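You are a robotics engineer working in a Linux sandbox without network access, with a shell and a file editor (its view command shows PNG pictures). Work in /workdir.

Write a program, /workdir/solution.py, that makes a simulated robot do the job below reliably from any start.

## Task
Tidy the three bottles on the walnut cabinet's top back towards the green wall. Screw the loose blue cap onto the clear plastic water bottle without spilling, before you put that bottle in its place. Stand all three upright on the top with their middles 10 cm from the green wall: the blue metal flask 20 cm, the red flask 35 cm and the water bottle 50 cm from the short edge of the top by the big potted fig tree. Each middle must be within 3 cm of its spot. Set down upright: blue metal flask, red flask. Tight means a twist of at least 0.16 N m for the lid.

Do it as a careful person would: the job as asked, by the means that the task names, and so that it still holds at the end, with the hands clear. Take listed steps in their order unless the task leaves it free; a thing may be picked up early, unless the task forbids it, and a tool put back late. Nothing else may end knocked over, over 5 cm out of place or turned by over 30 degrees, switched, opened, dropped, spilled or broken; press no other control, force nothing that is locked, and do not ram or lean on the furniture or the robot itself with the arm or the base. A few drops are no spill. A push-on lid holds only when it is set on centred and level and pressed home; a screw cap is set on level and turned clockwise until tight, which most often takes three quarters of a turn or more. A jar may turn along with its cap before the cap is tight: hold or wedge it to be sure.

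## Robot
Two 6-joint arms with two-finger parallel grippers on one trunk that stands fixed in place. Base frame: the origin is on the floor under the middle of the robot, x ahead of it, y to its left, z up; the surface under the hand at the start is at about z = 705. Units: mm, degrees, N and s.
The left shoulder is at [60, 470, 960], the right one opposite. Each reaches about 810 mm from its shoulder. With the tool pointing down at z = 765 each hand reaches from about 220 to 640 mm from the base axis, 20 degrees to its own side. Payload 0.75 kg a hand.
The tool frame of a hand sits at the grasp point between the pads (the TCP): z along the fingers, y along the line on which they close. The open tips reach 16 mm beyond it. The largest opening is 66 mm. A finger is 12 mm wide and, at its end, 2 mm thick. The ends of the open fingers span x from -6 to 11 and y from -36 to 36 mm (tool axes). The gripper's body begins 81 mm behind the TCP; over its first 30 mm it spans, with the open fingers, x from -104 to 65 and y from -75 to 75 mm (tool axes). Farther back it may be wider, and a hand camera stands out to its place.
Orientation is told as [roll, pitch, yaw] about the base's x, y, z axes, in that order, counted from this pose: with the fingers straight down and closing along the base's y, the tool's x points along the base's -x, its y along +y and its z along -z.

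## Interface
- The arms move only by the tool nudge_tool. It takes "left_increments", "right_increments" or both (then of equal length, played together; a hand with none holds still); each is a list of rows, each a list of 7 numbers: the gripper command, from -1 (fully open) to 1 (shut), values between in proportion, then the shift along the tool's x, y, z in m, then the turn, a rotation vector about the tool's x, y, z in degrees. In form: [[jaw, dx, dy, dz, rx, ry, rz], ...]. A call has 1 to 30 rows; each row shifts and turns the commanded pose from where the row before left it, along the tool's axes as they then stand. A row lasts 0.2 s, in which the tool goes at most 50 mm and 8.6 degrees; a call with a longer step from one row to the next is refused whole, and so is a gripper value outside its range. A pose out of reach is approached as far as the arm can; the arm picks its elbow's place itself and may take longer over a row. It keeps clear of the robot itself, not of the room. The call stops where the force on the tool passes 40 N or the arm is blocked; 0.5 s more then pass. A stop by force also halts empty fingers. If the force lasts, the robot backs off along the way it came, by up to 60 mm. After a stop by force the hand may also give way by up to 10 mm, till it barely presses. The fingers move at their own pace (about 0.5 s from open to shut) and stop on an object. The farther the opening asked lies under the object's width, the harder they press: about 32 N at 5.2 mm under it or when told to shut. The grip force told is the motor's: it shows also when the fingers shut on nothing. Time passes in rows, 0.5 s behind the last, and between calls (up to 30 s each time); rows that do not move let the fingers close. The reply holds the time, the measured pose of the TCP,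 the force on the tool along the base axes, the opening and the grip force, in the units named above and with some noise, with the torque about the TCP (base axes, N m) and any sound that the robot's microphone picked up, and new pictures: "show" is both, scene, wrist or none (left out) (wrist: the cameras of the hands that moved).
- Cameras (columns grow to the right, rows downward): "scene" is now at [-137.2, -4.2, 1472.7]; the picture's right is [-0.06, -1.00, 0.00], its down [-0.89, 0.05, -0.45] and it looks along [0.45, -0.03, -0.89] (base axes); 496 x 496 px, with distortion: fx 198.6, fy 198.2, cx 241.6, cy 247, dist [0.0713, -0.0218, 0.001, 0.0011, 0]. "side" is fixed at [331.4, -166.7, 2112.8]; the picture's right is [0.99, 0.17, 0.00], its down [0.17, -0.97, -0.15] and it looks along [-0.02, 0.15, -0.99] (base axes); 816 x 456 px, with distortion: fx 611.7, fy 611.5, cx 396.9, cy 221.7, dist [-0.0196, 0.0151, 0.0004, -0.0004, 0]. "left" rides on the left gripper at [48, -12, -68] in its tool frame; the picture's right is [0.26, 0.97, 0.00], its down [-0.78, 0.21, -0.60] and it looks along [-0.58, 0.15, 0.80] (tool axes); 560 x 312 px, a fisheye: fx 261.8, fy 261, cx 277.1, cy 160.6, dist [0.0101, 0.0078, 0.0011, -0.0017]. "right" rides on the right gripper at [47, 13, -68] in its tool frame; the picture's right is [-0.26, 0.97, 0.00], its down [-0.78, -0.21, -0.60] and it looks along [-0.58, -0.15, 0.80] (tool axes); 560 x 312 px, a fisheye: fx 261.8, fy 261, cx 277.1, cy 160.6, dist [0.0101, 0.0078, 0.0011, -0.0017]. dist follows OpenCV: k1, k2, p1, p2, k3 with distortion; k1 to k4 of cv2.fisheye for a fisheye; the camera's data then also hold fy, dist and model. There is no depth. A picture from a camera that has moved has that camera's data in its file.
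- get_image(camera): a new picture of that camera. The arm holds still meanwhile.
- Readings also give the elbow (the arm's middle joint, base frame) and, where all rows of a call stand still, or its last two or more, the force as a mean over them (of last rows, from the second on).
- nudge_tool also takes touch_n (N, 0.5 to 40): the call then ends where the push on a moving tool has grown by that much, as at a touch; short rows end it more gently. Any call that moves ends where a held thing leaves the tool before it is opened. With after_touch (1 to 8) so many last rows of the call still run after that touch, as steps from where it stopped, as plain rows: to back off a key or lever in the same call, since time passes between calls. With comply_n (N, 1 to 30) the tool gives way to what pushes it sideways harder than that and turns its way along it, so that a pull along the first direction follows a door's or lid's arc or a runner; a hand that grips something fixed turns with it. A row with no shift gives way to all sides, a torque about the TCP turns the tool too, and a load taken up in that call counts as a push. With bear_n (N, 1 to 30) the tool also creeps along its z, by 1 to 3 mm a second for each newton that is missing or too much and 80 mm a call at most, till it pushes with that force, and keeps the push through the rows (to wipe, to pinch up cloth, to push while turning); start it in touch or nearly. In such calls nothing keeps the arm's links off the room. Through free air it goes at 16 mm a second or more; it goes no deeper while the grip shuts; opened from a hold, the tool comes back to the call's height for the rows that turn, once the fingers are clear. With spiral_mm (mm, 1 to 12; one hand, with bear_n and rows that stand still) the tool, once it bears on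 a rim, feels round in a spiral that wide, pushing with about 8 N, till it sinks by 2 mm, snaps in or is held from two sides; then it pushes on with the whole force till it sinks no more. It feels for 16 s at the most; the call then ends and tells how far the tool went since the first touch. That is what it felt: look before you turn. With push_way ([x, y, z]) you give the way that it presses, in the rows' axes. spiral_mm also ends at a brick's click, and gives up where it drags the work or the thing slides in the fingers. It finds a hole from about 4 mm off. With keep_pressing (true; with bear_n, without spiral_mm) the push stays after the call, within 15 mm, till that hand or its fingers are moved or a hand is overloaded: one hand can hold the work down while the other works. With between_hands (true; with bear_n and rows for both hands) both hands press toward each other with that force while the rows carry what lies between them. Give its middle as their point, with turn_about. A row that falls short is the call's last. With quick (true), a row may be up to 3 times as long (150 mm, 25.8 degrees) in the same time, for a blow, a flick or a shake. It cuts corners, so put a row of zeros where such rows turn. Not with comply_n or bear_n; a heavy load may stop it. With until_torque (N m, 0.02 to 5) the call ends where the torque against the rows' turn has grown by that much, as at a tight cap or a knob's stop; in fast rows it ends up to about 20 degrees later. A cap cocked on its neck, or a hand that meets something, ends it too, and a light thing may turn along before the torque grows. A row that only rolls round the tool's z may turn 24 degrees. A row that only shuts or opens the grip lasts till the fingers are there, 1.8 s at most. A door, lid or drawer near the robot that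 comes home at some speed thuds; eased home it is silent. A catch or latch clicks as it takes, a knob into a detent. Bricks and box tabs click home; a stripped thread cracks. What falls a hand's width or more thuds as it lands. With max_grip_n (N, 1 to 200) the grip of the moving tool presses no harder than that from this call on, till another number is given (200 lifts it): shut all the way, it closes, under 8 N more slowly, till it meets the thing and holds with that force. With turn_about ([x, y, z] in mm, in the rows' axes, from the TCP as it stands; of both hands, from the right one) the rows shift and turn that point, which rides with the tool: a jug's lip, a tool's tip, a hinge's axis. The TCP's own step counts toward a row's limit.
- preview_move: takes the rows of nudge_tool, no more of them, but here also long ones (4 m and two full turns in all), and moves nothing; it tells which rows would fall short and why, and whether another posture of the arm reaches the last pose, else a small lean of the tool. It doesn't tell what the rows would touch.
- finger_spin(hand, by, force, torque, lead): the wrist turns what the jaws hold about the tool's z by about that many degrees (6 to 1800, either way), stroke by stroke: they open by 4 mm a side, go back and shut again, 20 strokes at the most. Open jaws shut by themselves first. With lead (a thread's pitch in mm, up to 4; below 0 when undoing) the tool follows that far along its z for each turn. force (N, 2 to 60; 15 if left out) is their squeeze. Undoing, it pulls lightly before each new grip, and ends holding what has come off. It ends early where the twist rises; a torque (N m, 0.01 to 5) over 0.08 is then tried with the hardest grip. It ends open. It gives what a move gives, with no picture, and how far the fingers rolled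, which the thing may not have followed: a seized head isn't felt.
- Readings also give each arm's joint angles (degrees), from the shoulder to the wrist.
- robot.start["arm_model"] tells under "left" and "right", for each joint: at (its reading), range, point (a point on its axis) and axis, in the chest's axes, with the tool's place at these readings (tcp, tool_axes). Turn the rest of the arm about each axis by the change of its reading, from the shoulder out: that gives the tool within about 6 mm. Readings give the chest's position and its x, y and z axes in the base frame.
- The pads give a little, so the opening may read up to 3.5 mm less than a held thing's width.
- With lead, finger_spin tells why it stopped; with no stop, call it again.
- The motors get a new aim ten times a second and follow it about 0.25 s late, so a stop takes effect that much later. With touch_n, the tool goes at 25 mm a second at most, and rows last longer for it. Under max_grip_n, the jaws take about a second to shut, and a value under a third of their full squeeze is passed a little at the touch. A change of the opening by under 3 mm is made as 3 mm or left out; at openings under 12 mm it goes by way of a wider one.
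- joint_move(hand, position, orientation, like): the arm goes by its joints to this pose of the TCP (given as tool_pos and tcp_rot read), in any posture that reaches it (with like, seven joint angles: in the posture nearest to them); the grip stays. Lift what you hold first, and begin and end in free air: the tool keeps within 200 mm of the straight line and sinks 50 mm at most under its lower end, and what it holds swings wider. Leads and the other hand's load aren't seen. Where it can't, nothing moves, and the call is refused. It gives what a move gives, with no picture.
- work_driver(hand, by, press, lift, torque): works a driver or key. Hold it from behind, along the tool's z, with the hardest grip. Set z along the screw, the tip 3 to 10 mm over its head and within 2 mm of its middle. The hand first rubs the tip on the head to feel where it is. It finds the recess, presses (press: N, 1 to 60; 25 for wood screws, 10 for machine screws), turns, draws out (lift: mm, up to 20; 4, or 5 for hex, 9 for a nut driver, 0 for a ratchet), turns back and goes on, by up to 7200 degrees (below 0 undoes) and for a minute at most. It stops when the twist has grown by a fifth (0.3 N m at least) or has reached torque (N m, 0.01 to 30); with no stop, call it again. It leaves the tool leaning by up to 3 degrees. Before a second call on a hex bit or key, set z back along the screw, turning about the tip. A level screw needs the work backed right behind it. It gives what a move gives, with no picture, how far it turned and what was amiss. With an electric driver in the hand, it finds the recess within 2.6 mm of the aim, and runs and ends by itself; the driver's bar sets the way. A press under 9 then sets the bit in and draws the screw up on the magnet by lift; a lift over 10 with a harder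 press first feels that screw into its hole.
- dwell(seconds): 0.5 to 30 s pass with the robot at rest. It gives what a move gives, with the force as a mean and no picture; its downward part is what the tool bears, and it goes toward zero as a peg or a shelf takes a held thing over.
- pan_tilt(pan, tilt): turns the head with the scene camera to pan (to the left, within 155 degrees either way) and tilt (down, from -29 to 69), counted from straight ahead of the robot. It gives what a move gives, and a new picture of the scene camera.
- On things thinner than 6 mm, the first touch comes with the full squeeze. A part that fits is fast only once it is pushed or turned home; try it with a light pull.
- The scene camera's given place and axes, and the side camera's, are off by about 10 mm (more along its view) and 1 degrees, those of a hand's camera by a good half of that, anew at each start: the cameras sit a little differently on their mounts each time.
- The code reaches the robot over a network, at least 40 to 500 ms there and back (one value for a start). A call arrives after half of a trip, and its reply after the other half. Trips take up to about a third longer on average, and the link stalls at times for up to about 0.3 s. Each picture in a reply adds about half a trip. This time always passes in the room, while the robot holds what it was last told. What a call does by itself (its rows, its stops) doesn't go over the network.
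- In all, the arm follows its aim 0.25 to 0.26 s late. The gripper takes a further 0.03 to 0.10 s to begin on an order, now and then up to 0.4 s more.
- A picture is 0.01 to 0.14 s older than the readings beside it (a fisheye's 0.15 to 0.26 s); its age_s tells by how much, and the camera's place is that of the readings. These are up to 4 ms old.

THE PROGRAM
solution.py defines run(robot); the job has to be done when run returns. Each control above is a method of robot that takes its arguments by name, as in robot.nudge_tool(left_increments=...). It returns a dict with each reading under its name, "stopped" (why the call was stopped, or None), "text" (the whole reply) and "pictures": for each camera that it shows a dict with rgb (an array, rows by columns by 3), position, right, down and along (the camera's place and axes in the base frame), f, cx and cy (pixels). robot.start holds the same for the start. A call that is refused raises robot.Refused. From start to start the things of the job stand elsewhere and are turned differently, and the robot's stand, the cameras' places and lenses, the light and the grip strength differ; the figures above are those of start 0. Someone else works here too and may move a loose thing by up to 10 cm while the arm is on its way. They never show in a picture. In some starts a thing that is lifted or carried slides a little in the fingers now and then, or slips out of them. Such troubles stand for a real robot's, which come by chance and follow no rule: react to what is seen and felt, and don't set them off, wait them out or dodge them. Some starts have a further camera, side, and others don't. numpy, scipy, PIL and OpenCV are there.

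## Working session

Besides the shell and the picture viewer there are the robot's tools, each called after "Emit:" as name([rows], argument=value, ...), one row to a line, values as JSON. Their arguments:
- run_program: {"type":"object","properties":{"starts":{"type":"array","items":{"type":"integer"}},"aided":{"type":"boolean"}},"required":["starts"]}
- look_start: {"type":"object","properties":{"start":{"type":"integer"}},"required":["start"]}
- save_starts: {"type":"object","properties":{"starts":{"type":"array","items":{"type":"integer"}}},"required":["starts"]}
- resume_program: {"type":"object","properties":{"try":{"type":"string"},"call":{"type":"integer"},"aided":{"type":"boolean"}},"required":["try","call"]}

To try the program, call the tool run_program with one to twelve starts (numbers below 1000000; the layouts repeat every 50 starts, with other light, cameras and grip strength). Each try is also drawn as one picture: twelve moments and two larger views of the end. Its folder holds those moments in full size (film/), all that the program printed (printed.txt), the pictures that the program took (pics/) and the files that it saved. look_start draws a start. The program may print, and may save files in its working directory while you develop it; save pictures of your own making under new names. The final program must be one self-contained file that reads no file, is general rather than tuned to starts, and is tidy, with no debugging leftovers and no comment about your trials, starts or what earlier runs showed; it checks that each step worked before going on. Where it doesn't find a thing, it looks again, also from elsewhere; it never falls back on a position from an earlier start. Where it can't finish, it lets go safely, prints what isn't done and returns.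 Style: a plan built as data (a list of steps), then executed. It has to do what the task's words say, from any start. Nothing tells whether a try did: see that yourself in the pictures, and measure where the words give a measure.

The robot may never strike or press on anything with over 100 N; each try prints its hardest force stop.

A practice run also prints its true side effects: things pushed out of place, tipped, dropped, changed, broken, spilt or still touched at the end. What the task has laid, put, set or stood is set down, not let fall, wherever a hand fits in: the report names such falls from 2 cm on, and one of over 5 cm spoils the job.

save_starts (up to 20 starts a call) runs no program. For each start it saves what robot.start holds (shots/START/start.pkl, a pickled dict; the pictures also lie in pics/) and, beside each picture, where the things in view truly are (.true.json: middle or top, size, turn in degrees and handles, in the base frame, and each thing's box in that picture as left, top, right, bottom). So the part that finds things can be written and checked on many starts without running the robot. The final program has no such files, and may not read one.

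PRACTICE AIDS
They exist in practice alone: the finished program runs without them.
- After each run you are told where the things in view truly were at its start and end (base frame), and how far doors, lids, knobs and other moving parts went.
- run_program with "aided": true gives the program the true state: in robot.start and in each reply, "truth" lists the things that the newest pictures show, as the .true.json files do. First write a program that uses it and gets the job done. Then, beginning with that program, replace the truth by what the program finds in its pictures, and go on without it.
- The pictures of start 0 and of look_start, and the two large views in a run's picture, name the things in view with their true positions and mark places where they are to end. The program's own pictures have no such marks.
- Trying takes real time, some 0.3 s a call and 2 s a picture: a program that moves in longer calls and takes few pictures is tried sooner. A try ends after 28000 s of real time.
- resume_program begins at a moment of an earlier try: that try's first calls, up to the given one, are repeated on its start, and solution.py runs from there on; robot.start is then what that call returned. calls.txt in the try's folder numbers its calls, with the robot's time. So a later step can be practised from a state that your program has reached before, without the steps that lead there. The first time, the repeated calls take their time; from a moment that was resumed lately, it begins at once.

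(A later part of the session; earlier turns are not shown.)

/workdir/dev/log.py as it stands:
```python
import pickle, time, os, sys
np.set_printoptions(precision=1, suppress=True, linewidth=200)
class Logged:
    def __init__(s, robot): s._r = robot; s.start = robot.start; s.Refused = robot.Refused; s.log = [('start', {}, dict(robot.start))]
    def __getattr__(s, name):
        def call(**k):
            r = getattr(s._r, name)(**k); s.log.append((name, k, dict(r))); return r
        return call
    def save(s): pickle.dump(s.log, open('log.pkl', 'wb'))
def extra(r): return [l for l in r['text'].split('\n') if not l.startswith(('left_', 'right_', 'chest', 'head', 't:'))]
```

```bash
cd /workdir; ls; wc -l src/*.py dev/*.py; cat mk.sh; cat src/10_head.py src/20_geom.py
```

```text
dev
mk.sh
pics
runs
shots
solution.py
src
start0
summ.py
   28 src/10_head.py
  124 src/20_geom.py
   76 src/30_space.py
  129 src/40_cam.py
   95 src/45_lines.py
  105 src/47_things.py
  174 src/50_arm.py
   85 src/55_cal.py
  137 src/70_job.py
  168 src/75_carry.py
   46 dev/base.py
   37 dev/cam.py
   54 dev/design.py
   25 dev/e1.py
   26 dev/e2.py
   20 dev/e3.py
   15 dev/e4.py
   22 dev/e5.py
   16 dev/e6.py
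    9 dev/e7.py
   12 dev/e8.py
   11 dev/e9.py
   74 dev/exp.py
   22 dev/feas.py
   26 dev/fing.py
   19 dev/fingerfit.py
   44 dev/fingerfit2.py
   39 dev/kin.py
   66 dev/lib.py
   10 dev/log.py
   14 dev/mont.py
   33 dev/new.py
   16 dev/posefit.py
   72 dev/vis.py
    9 dev/x1.py
   10 dev/x2.py
 1868 total
#!/bin/bash
cd /workdir; if [ -z "$1" ]; then cat src/*.py > solution.py; else cat src/*.py dev/log.py "$@" > solution.py; fi
"""Cap the water bottle and stand it and the two flasks in a row by the green wall.

Lengths are in mm and angles in degrees, in the robot's base frame.
"""
from dataclasses import dataclass, field, replace
from itertools import product

import cv2
import numpy as np
from scipy import ndimage
from scipy.spatial.distance import cdist
from scipy.spatial.transform import Rotation

TABLE_Z = 705.0
TABLE_DEPTH = 380.0
FROM_WALL = 100.0
FROM_EDGE = {"blue flask": 200.0, "red flask": 350.0, "water bottle": 500.0}
BLUE, RED, BOTTLE, CAP = "blue flask", "red flask", "water bottle", "cap"
RADIUS = {BLUE: 33.0, RED: 33.0, BOTTLE: 32.0, CAP: 16.0}
HEIGHT = {BLUE: 221.0, RED: 221.0, BOTTLE: 218.0, CAP: 13.0}
PLATE_FRONT, PLATE_TOP = 190.0, 833.0      # the robot's own base plate
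UP = np.array([0.0, 0.0, 1.0])


class Trouble(Exception):
    """A step did not work."""


# ---------------------------------------------------------------- geometry

def unit(v):
    v = np.asarray(v, float)
    return v / (np.linalg.norm(v, axis=-1, keepdims=True) + 1e-12)


def turn(vector):
    """Rotation matrix of a rotation vector."""
    return cv2.Rodrigues(np.radians(np.asarray(vector, float)))[0]


def turn_vector(matrix):
    return Rotation.from_matrix(matrix).as_rotvec(degrees=True)


def about(axis, angle):
    """Rotation matrices about the y (1) or z (2) axis, for an array of angles."""
    angle = np.radians(angle)
    i, j = (axis + 1) % 3, (axis + 2) % 3
    matrix = np.zeros(np.shape(angle) + (3, 3))
    matrix[..., axis, axis] = 1
    matrix[..., i, i] = matrix[..., j, j] = np.cos(angle)
    matrix[..., j, i], matrix[..., i, j] = np.sin(angle), -np.sin(angle)
    return matrix


def aim(heading, pitch, roll=0.0):
    """Tool axes with the fingers along a heading, pitched down; at roll 0 the camera is underneath."""
    return about(2, heading) @ about(1, 90.0 + np.asarray(pitch)) @ about(2, roll)


def level(heading):
    return about(2, heading)[..., 0]


def bearing(v):
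    return np.degrees(np.arctan2(v[..., 1], v[..., 0]))


def at(xy, z):
    xy = np.asarray(xy, float)[..., :2]
    return np.concatenate([xy, np.broadcast_to(z, xy.shape[:-1])[..., None]], -1)


def apart(a, b):
    return np.linalg.norm(np.asarray(a)[..., :2] - np.asarray(b)[..., :2], axis=-1)


def wrap(angle):
    return (np.asarray(angle) + 180.0) % 360.0 - 180.0


def fit(residuals, x, plain, scale=1.0, rounds=12):
    """Gauss-Newton fit. The first `plain` residuals count in full, outliers among the rest hardly."""
    x = np.array(x, float)
    for _ in range(rounds):
        r = residuals(x)
        jacobian = np.stack([(residuals(x + step) - r) / 1e-3 for step in 1e-3 * np.eye(len(x))], 1)
        width = max(scale, 1.5 * np.median(np.abs(r[plain:]))) if len(r) > plain else scale
        weight = 1 / (1 + (r / width) ** 2)
        weight[:plain] = 1
        normal = jacobian.T @ (jacobian * weight[:, None])
        step = np.linalg.solve(normal, jacobian.T @ (weight * r))
        x -= step
        if np.abs(step).max() < 0.005:
            break
    return x, residuals(x)[plain:], np.linalg.inv(normal)


class Links:
    """Kinematics of one arm: waist, shoulder, elbow and a roll-pitch-roll wrist."""

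    JOINTS = [0, 1, 3, 4, 5, 6]

    def __init__(self, start, side):
        model = start["arm_model"][side]
        points = np.array(model["point"])[self.JOINTS] + start["chest position"]
        tcp = np.array(model["tcp"]) + start["chest position"]
        self.limits = np.array(model["range"], float)[self.JOINTS]
        self.sense = np.sign(model["axis"][0][2])
        self.shoulder = points[1]
        upper = points[2] - points[1]
        self.upper = np.linalg.norm(upper)
        self.fore = np.linalg.norm(points[4] - points[2])
        self.hand = np.linalg.norm(tcp - points[4])
        self.crank = np.degrees(np.arccos(upper[2] / self.upper))
        outward = upper @ level(self.sense * model["at"][0])
        self.crank = np.copysign(self.crank, outward) - model["at"][1]

    def joints(self, q):
        """Elbow, wrist, TCP and tool axes for joint angles (any number of sets)."""
        q = np.moveaxis(np.asarray(q, float), -1, 0)
        waist = about(2, self.sense * q[0])
        elbow = self.shoulder + self.upper * (waist @ about(1, q[1] + self.crank))[..., 2]
        forearm = waist @ about(1, q[1] + q[2])
        wrist = elbow + self.fore * forearm[..., 2]
        axes = forearm @ about(2, self.sense * q[3]) @ about(1, q[4]) @ about(2, self.sense * q[5])
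        return elbow, wrist, wrist + self.hand * axes[..., 2], axes

    def pose(self, q):
        return self.joints(q)[2:]

    def solve(self, tcp, axes, bend):
        """Joint angles for tool poses, with the wrist bent down (1) or up (-1); nan out of reach."""
        reach = tcp - self.hand * axes[..., 2] - self.shoulder
        span = np.linalg.norm(reach, axis=-1)
        slope = np.degrees(np.arccos(reach[..., 2] / span))
        with np.errstate(invalid="ignore"):
            rise, fall = (np.degrees(np.arccos((a * a + span * span - b * b) / (2 * a * span)))
                          for a, b in ((self.upper, self.fore), (self.fore, self.upper)))
        m = np.swapaxes(about(2, bearing(reach)) @ about(1, slope + fall), -1, -2) @ axes
        angles = [self.sense * bearing(reach), slope - rise - self.crank, rise + fall + self.crank,
                  self.sense * bearing(bend * m[..., 2]),
                  bend * np.degrees(np.arccos(np.clip(m[..., 2, 2], -1, 1))),
                  self.sense * bearing(bend * m[..., 2, :] * [-1, 1, 0])]
        return np.stack(np.broadcast_arrays(*angles), -1)

    def within(self, q, margin=6.0):
        """Whether joint angles keep clear of the stops, of a stretched elbow and of a straight wrist."""
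        inside = ((q > self.limits[:, 0] + margin) & (q < self.limits[:, 1] - margin)).all(-1)
        return inside & (q[..., 2] > self.crank + 3 * margin) & (np.abs(q[..., 4]) > 2 * margin)
```

```bash
cd /workdir; cat src/30_space.py src/40_cam.py
```

```text
# ---------------------------------------------------------------- free space

def block(x, y, z, counts):
    grid = np.meshgrid(*(np.linspace(*span, n) for span, n in zip((x, y, z), counts)))
    return np.stack(grid, -1).reshape(-1, 3)


HAND_BODY = np.vstack([block((-32, 30), (-75, 75), (-125, -81), (3, 7, 2)),
                       block((45, 65), (-28, 28), (-110, -55), (2, 3, 3)),
                       block((-104, -50), (-25, 25), (-135, -81), (3, 3, 2))])


def finger_hull(opening):
    sections = [(16, -2, 9, 3), (-5, -9, 13, 12), (-28, -17, 18, 20), (-55, -26, 24, 31)]
    return np.array([(x, side * (opening / 2 + y), z) for z, back, front, thick in sections
                     for x in (back, front) for y in (0, thick) for side in (-1, 1)])


def arm_hull(links, q, opening):
    """Balls (middles and radii) that stand for the hand and the forearm."""
    elbow, wrist, tcp, axes = links.joints(q)
    hand = np.vstack([HAND_BODY, finger_hull(opening)])
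    spine = [wrist + share * (tcp - wrist) for share in (0.0, 0.15, 0.3)]
    spine += [wrist + share * (elbow - wrist) for share in np.linspace(0.125, 1, 8)]
    middles = np.concatenate([tcp[..., None, :] + hand @ np.swapaxes(axes, -1, -2), np.stack(spine, -2)], -2)
    return middles, np.r_[np.zeros(len(hand)), np.full(3, 42.0), np.full(8, 36.0)]


@dataclass
class Room:
    """The corner where the wall meets the top's short edge, and where the things stand."""
    corner: np.ndarray
    yaw: float = 0.0
    things: dict = field(default_factory=dict)
    hand: tuple = ()        # the balls of a hand that is planned to be there

    def place(self, from_wall, from_edge):
        return (self.corner - from_wall * level(self.yaw) - from_edge * level(self.yaw + 90))[..., :2]

    def from_wall(self, points):
        return (self.corner[:2] - np.asarray(points)[..., :2]) @ level(self.yaw)[:2]

    def from_edge(self, points):
        return (self.corner[:2] - np.asarray(points)[..., :2]) @ level(self.yaw + 90)[:2]

    def goal(self, name):
        return self.place(FROM_WALL, FROM_EDGE[name])

    def foot(self, xy):
        return at(xy, self.corner[2])

    def having(self, name, xy):
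        return replace(self, things={**self.things, name: np.asarray(xy, float)[:2]})

    def spots(self, step):
        """A grid of places on the top."""
        from_wall, from_edge = np.meshgrid(np.arange(60, TABLE_DEPTH - 50, step), np.arange(70, 760, step))
        return self.place(from_wall.reshape(-1, 1), from_edge.reshape(-1, 1))

    def clearance(self, middles, radii, but=()):
        """Least gap between sets of balls and the wall, the robot's plate and the things."""
        x, z = middles[..., 0], middles[..., 2]
        gaps = [self.from_wall(middles), np.hypot(np.maximum(x - PLATE_FRONT, 0), np.maximum(z - PLATE_TOP, 0))]
        for name, xy in self.things.items():
            if name not in but:
                out, over = apart(middles, xy) - RADIUS[name], z - TABLE_Z - HEIGHT[name]
                gaps.append(np.hypot(np.maximum(out, 0), np.maximum(over, 0)) + np.minimum(np.maximum(out, over), 0))
        return (np.min(gaps, 0) - radii).min(-1)

    def elbow_room(self, name, xy):
        """Least gap that a thing standing at xy has to the other things, the wall and the front edge."""
        gaps = [self.from_wall(xy), TABLE_DEPTH - self.from_wall(xy), np.asarray(xy)[..., 0] - PLATE_FRONT]
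        gaps += [apart(xy, place) - RADIUS[other] for other, place in self.things.items() if other != name]
        return np.min(gaps, 0) - RADIUS[name]


# ---------------------------------------------------------------- pictures

def sample(image, pixels):
    """Image values at pixel positions; nan outside the picture."""
    flat = np.asarray(pixels, np.float32).reshape(-1, 2)
    planes = image.reshape(*image.shape[:2], -1)
    values = [ndimage.map_coordinates(planes[..., k], flat.T[::-1], order=1, cval=np.nan)
              for k in range(planes.shape[2])]
    return np.stack(values, -1).reshape(np.shape(pixels)[:-1] + image.shape[2:])


class View:
    """A picture with its lens and with the place (eye, axes) from which it was taken."""

    def __init__(self, picture):
        self.eye = np.array(picture["position"], float)
        axes = np.column_stack([picture["right"], picture["down"], picture["along"]])
        self.axes = Rotation.from_matrix(axes).as_matrix()
        self.focal = np.array([picture["f"], picture.get("fy", picture["f"])], float)
        self.centre = np.array([picture["cx"], picture["cy"]], float)
        self.dist = np.array(picture.get("dist", np.zeros(5)), float)
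        self.fisheye = picture.get("model") == "fisheye"
        self.image = cv2.GaussianBlur(np.asarray(picture["rgb"], np.float32), (0, 0), 0.7)
        self.free = np.ones(self.image.shape[:2], bool)
        soft = cv2.GaussianBlur(self.image, (0, 0), 0.5) + 4
        self.light = light = soft.mean(-1)
        green, blue = np.log(soft[..., 1] / soft[..., 0]), np.log(soft[..., 2] / soft[..., 1])
        self.wall = (green > 0.7) & (blue < 0.1) & (blue > -0.4) & (light > 22)
        self.wood = (green < 0.2) & (green > -0.5) & (blue < -0.11) & (light > 15) & (light < 130)
        self.floor = (np.abs(green) < 0.25) & (blue > -0.08) & (light > 85)
        usual = np.median(light[self.wood | self.wall]) if (self.wood | self.wall).any() else 60.0
        self.colours = {BLUE: (green > 0.25) & (blue > 0.13) & (blue < 0.45) & (light > 0.35 * usual),
                        RED: green < -0.55,
                        CAP: (green > 0.3) & (blue > 0.42),
                        "ring": (green > 0.15) & (blue > 0.17),
                        "clear": (np.abs(green - 0.08) < 0.25) & (np.abs(blue - 0.08) < 0.19) & (light > 1.05 * usual),
                        "black": (light < 0.45 * usual) | (light < 0.8 * usual) & (green > -0.1) & (np.abs(blue) < 0.16)}

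    def placed(self, eye, axes):
        other = object.__new__(View)
        other.__dict__.update(self.__dict__, eye=eye, axes=axes)
        return other

    def nudged(self, change):
        return self.placed(self.eye + change[:3], turn(change[3:6]) @ self.axes)

    def pixels(self, v):
        """Pixels of directions given in the camera's own axes."""
        k = self.dist
        if self.fisheye:
            r = np.hypot(v[..., 0], v[..., 1]) + 1e-9
            t = np.minimum(np.arctan2(r, v[..., 2]), 1.5)
            bent = t * np.polyval([k[3], k[2], k[1], k[0], 1], t * t)
            return v[..., :2] * (bent / r)[..., None] * self.focal + self.centre
        x, y = np.moveaxis(np.clip(v[..., :2] / np.maximum(v[..., 2:], 1e-6), -1.5, 1.5), -1, 0)
        r2 = x * x + y * y
        gain = np.polyval([k[4], k[1], k[0], 1], r2)
        bent = [x * gain + 2 * k[2] * x * y + k[3] * (r2 + 2 * x * x),
                y * gain + 2 * k[3] * x * y + k[2] * (r2 + 2 * y * y)]
        return np.stack(bent, -1) * self.focal + self.centre

    def project(self, points):
        return self.pixels((np.asarray(points, float) - self.eye) @ self.axes)

    def directions(self, pixels):
        """Unit directions of pixels, in the camera's own axes."""
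        m = (np.asarray(pixels, float) - self.centre) / self.focal
        if self.fisheye:
            t = bent = np.linalg.norm(m, axis=-1, keepdims=True) + 1e-9
            for _ in range(8):
                t = bent / np.polyval([*self.dist[3::-1], 1], t * t)
            return np.concatenate([m * np.sin(t) / bent, np.cos(t)], -1)
        v = np.concatenate([m, np.ones(m.shape[:-1] + (1,))], -1)
        for _ in range(12):
            v[..., :2] += m - (self.pixels(v) - self.centre) / self.focal
        return unit(v)

    def on_plane(self, pixels, z):
        rays = self.directions(pixels) @ self.axes.T
        return self.eye + rays * ((z - self.eye[2]) / rays[..., 2:])

    def shows(self, pixels):
        """Whether pixels lie in the picture and are not covered by the robot."""
        return sample(self.free.astype(np.float32), pixels) > 0.99

    def cover(self, corners, margin):
        """Mark a polygon in space as covered by the robot."""
        rim = np.linspace(corners, np.roll(corners, -1, 0), 12, axis=1).reshape(-1, 3)
        polygon = [np.round(self.project(rim)).astype(np.int32)]
        mask = cv2.fillPoly(np.zeros(self.free.shape, np.uint8), polygon, 1)
        self.free = self.free & (cv2.polylines(mask, polygon, True, 1, 2 * margin) == 0)

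    def cover_balls(self, middles, radii):
        """Mark balls in space as covered by the robot."""
        mask = np.zeros(self.free.shape, np.uint8)
        local = (middles - self.eye) @ self.axes
        for (column, row), radius, (_, _, depth) in zip(self.pixels(local), radii, local):
            if depth > 50:
                cv2.circle(mask, (int(column), int(row)), int(self.focal[0] * (radius + 16) / depth), 1, -1)
        self.free = self.free & (mask == 0)

    def snap(self, pixels, normals, reach, blue=False):
        """The strongest step of colour (or fall of blueness) along each normal, and its strength."""
        steps = np.arange(-reach - 1, reach + 1.01, 0.5)
        across = pixels[:, None] + steps[:, None] * normals[:, None]
        along = (normals[:, ::-1] * [1, -1])[:, None]
        profile = sample(self.image, np.stack([across + k * along for k in (-1, 0, 1)])).mean(0)
        change = profile[:, 2:] - profile[:, :-2]
        slope = change @ [0.5, 0.5, -1] if blue else np.linalg.norm(change, axis=-1)
        outside = np.isnan(slope).any(1)
        slope = np.nan_to_num(slope)
        best = np.clip(slope.argmax(1), 1, slope.shape[1] - 2)
        before, peak, after = (slope[np.arange(len(pixels)), best + k] for k in (-1, 0, 1))
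        shift = steps[best + 1] + np.clip((before - after) / np.minimum(before - 2 * peak + after, -1e-6), -2, 2) / 4
        return pixels + shift[:, None] * normals, np.where(outside | (np.abs(shift) > reach), 0, peak)

    def border(self, one, other):
        """Exact pixels on the border between two masks."""
        ramp = cv2.GaussianBlur(other.astype(np.float32) - one, (0, 0), 2.0)
        near = [cv2.blur(mask.astype(np.float32), (13, 13)) > 0.22 for mask in (one, other)]
        side = ramp > 0
        crossing = (side[:-1, :-1] != side[1:, :-1]) | (side[:-1, :-1] != side[:-1, 1:])
        rows, columns = np.nonzero(crossing & (near[0] & near[1] & self.free)[:-1, :-1])
        down, right = np.gradient(ramp)
        normals = unit(np.stack([right[rows, columns], down[rows, columns]], -1))
        pixels, strength = self.snap(np.stack([columns, rows], -1) + 0.5, normals, 3)
        return pixels[strength > 3]
```

```bash
cd /workdir; cat src/47_things.py src/50_arm.py
```

```text
# ---------------------------------------------------------------- the things in pictures

RING, CAPPED = "neck ring", "cap on the bottle"
RING_HEIGHT = 199.0
CAP_HEIGHT_WHEN_TIGHT = 203.5       # of the cap's lower rim above the bottle's foot

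# Parts of each thing's outline: (kind, colour, radius and height, and for a side a second such pair).
SHAPES = {name: [("side", name, 33, 90, 33, 215), ("far", "black", 33, 221), ("near", "black", 33, 221)]
          for name in (BLUE, RED)}
SHAPES[BOTTLE] = [("side", "clear", 32, 15, 32, 125), ("side", "clear", 30, 135, 15, 185), ("near", "clear", 32, 3)]
SHAPES[CAP] = [("far", CAP, 15.7, 12.6), ("near", CAP, 15.9, 0.3)]
SHAPES[RING] = [("far", "ring", 16, RING_HEIGHT + 2), ("near", "ring", 16, RING_HEIGHT - 2)]
SHAPES[CAPPED] = [("far", CAP, 15.7, CAP_HEIGHT_WHEN_TIGHT + 12.6), ("near", "ring", 16, RING_HEIGHT - 2)]


def outline(part, feet, eye, grow=0.0, count=16):
    """Points on a part of the outline of things standing at `feet`, as seen from the eye."""
    kind, _, *sizes = part
    radii, heights = np.linspace(sizes[:2], sizes[-2:], count).T
    towards = bearing(eye - feet)[..., None]
    if kind == "side":
        flank = np.degrees(np.arccos(np.minimum(radii / apart(eye, feet)[..., None], 0.98)))
        headings = towards + flank * (-1) ** np.arange(count)
    else:
        headings = towards + np.linspace(-75, 75, count) + (180 if kind == "far" else 0)
    headings = np.radians(headings)
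    outward = np.stack([np.cos(headings), np.sin(headings), np.zeros_like(headings)], -1)
    return feet[..., None, :] + (radii + grow)[:, None] * outward + heights[:, None] * UP


def likeness(view, shape, feet, band):
    """How well things at `feet` match a picture: their colour just inside the outline and not outside."""
    total = 0.0
    for part in SHAPES[shape]:
        own = view.colours[part[1]].astype(np.float32)
        against = view.wood | view.wall | (part[0] == "side") & (view.colours[RED] | view.colours[BLUE])
        against &= ~view.colours[part[1]]
        inside = sample((own - 0.5 * against) * view.free, view.project(outline(part, feet, view.eye, -band)))
        outside = sample(own * view.free, view.project(outline(part, feet, view.eye, band)))
        weight = 0.5 if part[1] == "black" else 1.0
        total = total + weight * (np.nan_to_num(inside) - np.nan_to_num(outside)).mean(-1)
    return total / 2


def best_place(views, shape, feet, band):
    scores = sum(likeness(view, shape, feet, band) for view in views)
    return feet[scores.argmax()], scores.max()


def around(foot, reach, step):
    return foot + block((-reach, reach), (-reach, reach), (0, 0), (int(2 * reach / step) + 1,) * 2 + (1,))


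def search(views, name, room):
    """The place on the top where a thing most likely stands, roughly, and its likeness there."""
    feet = block((15, TABLE_DEPTH), (15, 850), (0, 0), (54, 120, 1))
    feet = room.corner - feet @ about(2, room.yaw).T
    foot, _ = best_place(views, name, feet[feet[:, 0] > PLATE_FRONT], 8)
    return best_place(views, name, around(foot, 12, 1.5), 6)


def measure(view, shape, foot, reach=14.0, free_height=3.0):
    """The exact foot of a thing that stands near `foot`, from its edges in a close picture; or None."""
    guess, score = best_place([view], shape, around(foot, reach, 1.0), 1.2 if shape == RING else 2.5)
    for span in (5, 3, 2):
        points, seen, normals = [], [], []
        for part in SHAPES[shape]:
            rim, wider = (outline(part, guess, view.eye, grow, 40) for grow in (0, 0.1))
            pixels = view.project(rim)
            along = UP if part[0] == "side" else np.cross(UP, wider - rim)
            normal = unit(view.project(rim + 0.1 * unit(along)) - pixels)[:, ::-1] * [1, -1]
            normal *= np.sign(np.sum(normal * (view.project(wider) - pixels), 1))[:, None]
            edge, strength = view.snap(pixels, normal, span, blue=part[1] in (CAP, "ring"))
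            keep = view.shows(pixels) & (strength > 2.5)
            points.append(rim[keep] - guess), seen.append(edge[keep]), normals.append(normal[keep])
        points, seen, normals = (np.vstack(rows) for rows in (points, seen, normals))
        if len(points) < 20:
            return None

        def residuals(x):
            misses = np.sum((view.project(x + points) - seen) * normals, 1)
            return np.r_[(x - foot) / [30, 30, free_height], misses / 1.5]

        guess, errors, covariance = fit(residuals, guess, 3, 0.5)
    fitting = np.abs(errors) < 0.8
    print('DEV measure', shape, round(score, 2), fitting.sum(), len(fitting), np.sqrt(np.diag(covariance)).round(2).tolist(), end='; ')
    return guess if score > 0.12 and fitting.sum() >= 20 and fitting.mean() > 0.55 else None


def from_the_side(view, foot, heights):
    """The middle of the blue band round the bottle's neck between two heights, seen from beside it; or None."""
    rows, columns = np.nonzero(view.colours["ring"] & view.free)
    rays = view.directions(np.stack([columns, rows], -1)) @ view.axes.T
    ahead, distance = bearing(foot - view.eye), apart(foot, view.eye)
    headings = wrap(bearing(rays) - ahead)
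    rise = view.eye[2] - foot[2] + (distance - 8) * rays[:, 2] / np.linalg.norm(rays[:, :2], axis=1)
    headings = headings[(np.abs(np.radians(headings)) * distance < 32) & (rise > heights[0]) & (rise < heights[1])]
    if len(headings) < 60:
        return None
    first, last = np.percentile(headings, [0.5, 99.5])
    width = 2 * distance * np.sin(np.radians(last - first) / 2)
    print('DEV side', len(headings), round(width, 1), end='; ')
    return at(view.eye + distance * level(ahead + (first + last) / 2), foot[2]) if 25 < width < 40 else None


# ---------------------------------------------------------------- one arm

class Arm:
    """Moves one arm by its true joint angles, making up for reading errors, friction and load."""

    FULL_OPENING = 66.0
    STIFFNESS = np.array([0.75, 4.6, 4.0, 0.18, 0.65, 0.18])        # N m per degree
    CLOSE_ENOUGH = np.array([0.04, 0.05, 0.06, 0.15, 0.12, 0.3])

    def __init__(self, robot, side):
        self.robot, self.side = robot, side
        self.links = Links(robot.start, side)
        self.offsets = np.zeros(6)          # true joint angles less the read ones
        self.mount = None                   # the camera's eye and axes in the tool's axes
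        self.load = 0.0                     # weight in the hand, N
        self.jaw = -1.0
        # How far a joint's command leads the joint while it turns down (first row) or up (second row).
        self.lead = np.array([[-0.2, -1.3, -0.4, -0.15, -0.2, -0.2], [0.2, 0.7, 0.4, 0.15, 0.2, 0.2]])
        self.note(robot.start)
        self.command = self.read_pose

    def note(self, reply):
        self.reply = reply
        axes = Rotation.from_euler("xyz", self.reading("tcp_rot"), degrees=True).as_matrix() * [-1, 1, -1]
        self.read_pose = self.reading("tool_pos"), axes
        coarse = self.reading("joint angles")[Links.JOINTS]
        fine = self.links.solve(*self.read_pose, np.copysign(1, coarse[4]))
        self.read_q = fine if np.abs(fine - coarse).max() < 0.6 else coarse

    def reading(self, name):
        return np.array(self.reply[f"{self.side}_{name}"], float)

    @property
    def q(self):
        return self.read_q + self.offsets

    @property
    def tcp(self):
        return self.links.pose(self.q)[0]

    @property
    def axes(self):
        return self.links.pose(self.q)[1]

    @property
    def opening(self):
        return float(self.reading("opening"))

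    def hull(self):
        return arm_hull(self.links, self.q, self.opening)

    def camera(self):
        """True eye and axes of the hand camera."""
        return self.tcp + self.axes @ self.mount[0], self.axes @ self.mount[1]

    def send(self, rows, show="none", **options):
        """Play rows of nudge_tool; gives why they were stopped, if they were."""
        for first in range(0, len(rows), 30):
            part = [[self.jaw, *map(float, row)] for row in rows[first:first + 30]]
            shown = {"show": show} if first + 30 >= len(rows) and show != "none" else {}
            self.note(self.robot.nudge_tool(**{f"{self.side}_increments": part}, **shown, **options))
            if self.reply["stopped"]:
                self.command = self.read_pose
                return self.reply["stopped"]
            for row in rows[first:first + 30]:
                tcp, axes = self.command
                self.command = tcp + axes @ row[:3] * 1000, axes @ turn(row[3:])
        return None

    def rows_to(self, commands):
        """Rows that take the commanded pose through the given joint commands."""
        rows, (tcp, axes) = [], self.command
        for next_tcp, next_axes in zip(*self.links.pose(commands)):
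            spin = turn_vector(axes.T @ next_axes)
            count = int(max(np.linalg.norm(next_tcp - tcp) / 48, np.linalg.norm(spin) / 8.4)) + 1
            for k in range(count):
                shift = (axes @ turn(spin * k / count)).T @ (next_tcp - tcp) / count
                rows.append(np.r_[shift / 1000, spin / count])
            tcp, axes = next_tcp, next_axes
        return rows

    def sag(self, q):
        """How far the joints' commands have to lead to bear the load."""
        rise = self.links.pose(q[..., None, :] + 0.01 * np.eye(6))[0][..., 2] - self.links.pose(q)[0][..., 2:]
        return self.load * rise / 1000 / np.radians(0.01) / self.STIFFNESS

    def follow(self, path, step=40.0, trust=20.0, show="none"):
        """Go through true joint angles, at most `step` mm a row, and come to rest without strain.

        A miss of up to `trust` mm is put down to friction and is allowed for from then on.
        """
        path = np.vstack([self.q, path])
        still = np.abs(path - path[0]).max(0) < self.CLOSE_ENOUGH
        path[:, still] = path[0, still]
        fine = np.linspace(path[:-1], path[1:], 8, endpoint=False, axis=1).reshape(-1, 6)
        fine = np.vstack([fine, path[-1]])
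        tcp, axes = self.links.pose(fine)
        spins = np.linalg.norm(turn_vector(np.swapaxes(axes[:-1], 1, 2) @ axes[1:]), axis=1)
        effort = np.max([np.linalg.norm(np.diff(tcp, axis=0), axis=1) / step, spins / min(7.5, step / 2),
                         np.abs(np.diff(fine, axis=0)).max(1) / 10], 0)
        rows = np.r_[0, np.cumsum(effort + 1e-6)]
        marks = np.linspace(0, rows[-1], int(rows[-1]) + 2)
        points = np.stack([np.interp(marks, rows, column) for column in fine.T], 1)
        way = np.sign(np.diff(points, axis=0))
        way = np.vstack([way[:1], way, way[-1:], np.zeros(6)])
        points = np.vstack([points, points[-1], points[-1]])
        leads = self.lead.mean(0) + way * np.diff(self.lead, axis=0) / 2
        stopped = self.send(self.rows_to(points - self.offsets + leads + self.sag(points)), show)
        if stopped:
            raise Trouble(f"the {self.side} arm was stopped: {stopped}")
        if np.linalg.norm(self.tcp - tcp[-1]) < trust:
            short = np.clip(path[-1] - self.q, -1, 1)
            for joint in np.nonzero(way[-2])[0]:
                self.lead[int(way[-2, joint] > 0), joint] += 0.7 * short[joint]

    def reach(self, tcp, axes):
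        q = self.links.solve(np.asarray(tcp, float), axes, np.sign(self.q[4]))
        if np.isnan(q).any():
            raise Trouble(f"a pose is out of the {self.side} arm's reach")
        return q

    def line(self, tcp, axes):
        """Joint angles along a straight way from the present pose."""
        shares = np.linspace(0, 1, int(np.linalg.norm(tcp - self.tcp) / 15) + 2)[1:]
        spin = turn_vector(axes @ self.axes.T)
        return self.reach(self.tcp + shares[:, None] * (tcp - self.tcp),
                          np.array([turn(share * spin) @ self.axes for share in shares]))

    def glide(self, tcp, axes, step=15.0, within=None):
        """Go straight to a pose; with `within`, correct until the TCP is that near."""
        for _ in range(6 if within else 1):
            self.follow(self.line(tcp, axes), step)
            if within and np.linalg.norm(self.tcp - tcp) < within:
                break

    def descend(self, tcp, axes, step, give):
        """Go straight down in steps; False if the hand is held up by more than `give` on the way."""
        start = self.tcp
        for point in np.linspace(start, tcp, int(np.linalg.norm(tcp - start) / step) + 2)[1:]:
            self.follow(self.line(point, axes), step / 2, trust=give)
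            print('DEV   down', point, self.tcp - point, self.reading('force'))
            if self.tcp[2] - point[2] > give:
                return False
        return True

    def relax(self):
        """Stop straining against whatever the hand touches."""
        self.follow(self.q)

    def grip(self, opening, **options):
        """Open to a width, or shut with 0."""
        self.jaw = float(1 - 2 * opening / self.FULL_OPENING)
        self.send([np.zeros(6)] * 4, **options)

    def picture(self):
        """A new picture of the hand camera, placed in the tool's axes as the robot tells it."""
        if self.side not in (self.reply.get("pictures") or {}):
            self.send([np.zeros(6)], "wrist")
        view, (tcp, axes) = View(self.reply["pictures"][self.side]), self.read_pose
        return view.placed(axes.T @ (view.eye - tcp), axes.T @ view.axes)

    def cover_fingers(self, view):
        """Mark the fingers and the lens's dark corners in a picture placed in the tool's axes."""
        for side in (-1, 1):
            view.cover((FINGER_OUTLINE + [0, self.opening / 2, 0]) * [1, side, 1], 3)
        rows, columns = np.indices(view.free.shape)
        view.free = view.free & (np.hypot(columns - view.centre[0], rows - view.centre[1]) < 1.08 * view.focal[0])
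        return view

    def view(self):
        """A new picture of the hand camera, at its true place in the room."""
        return self.cover_fingers(self.picture().placed(*self.mount)).placed(*self.camera())
```

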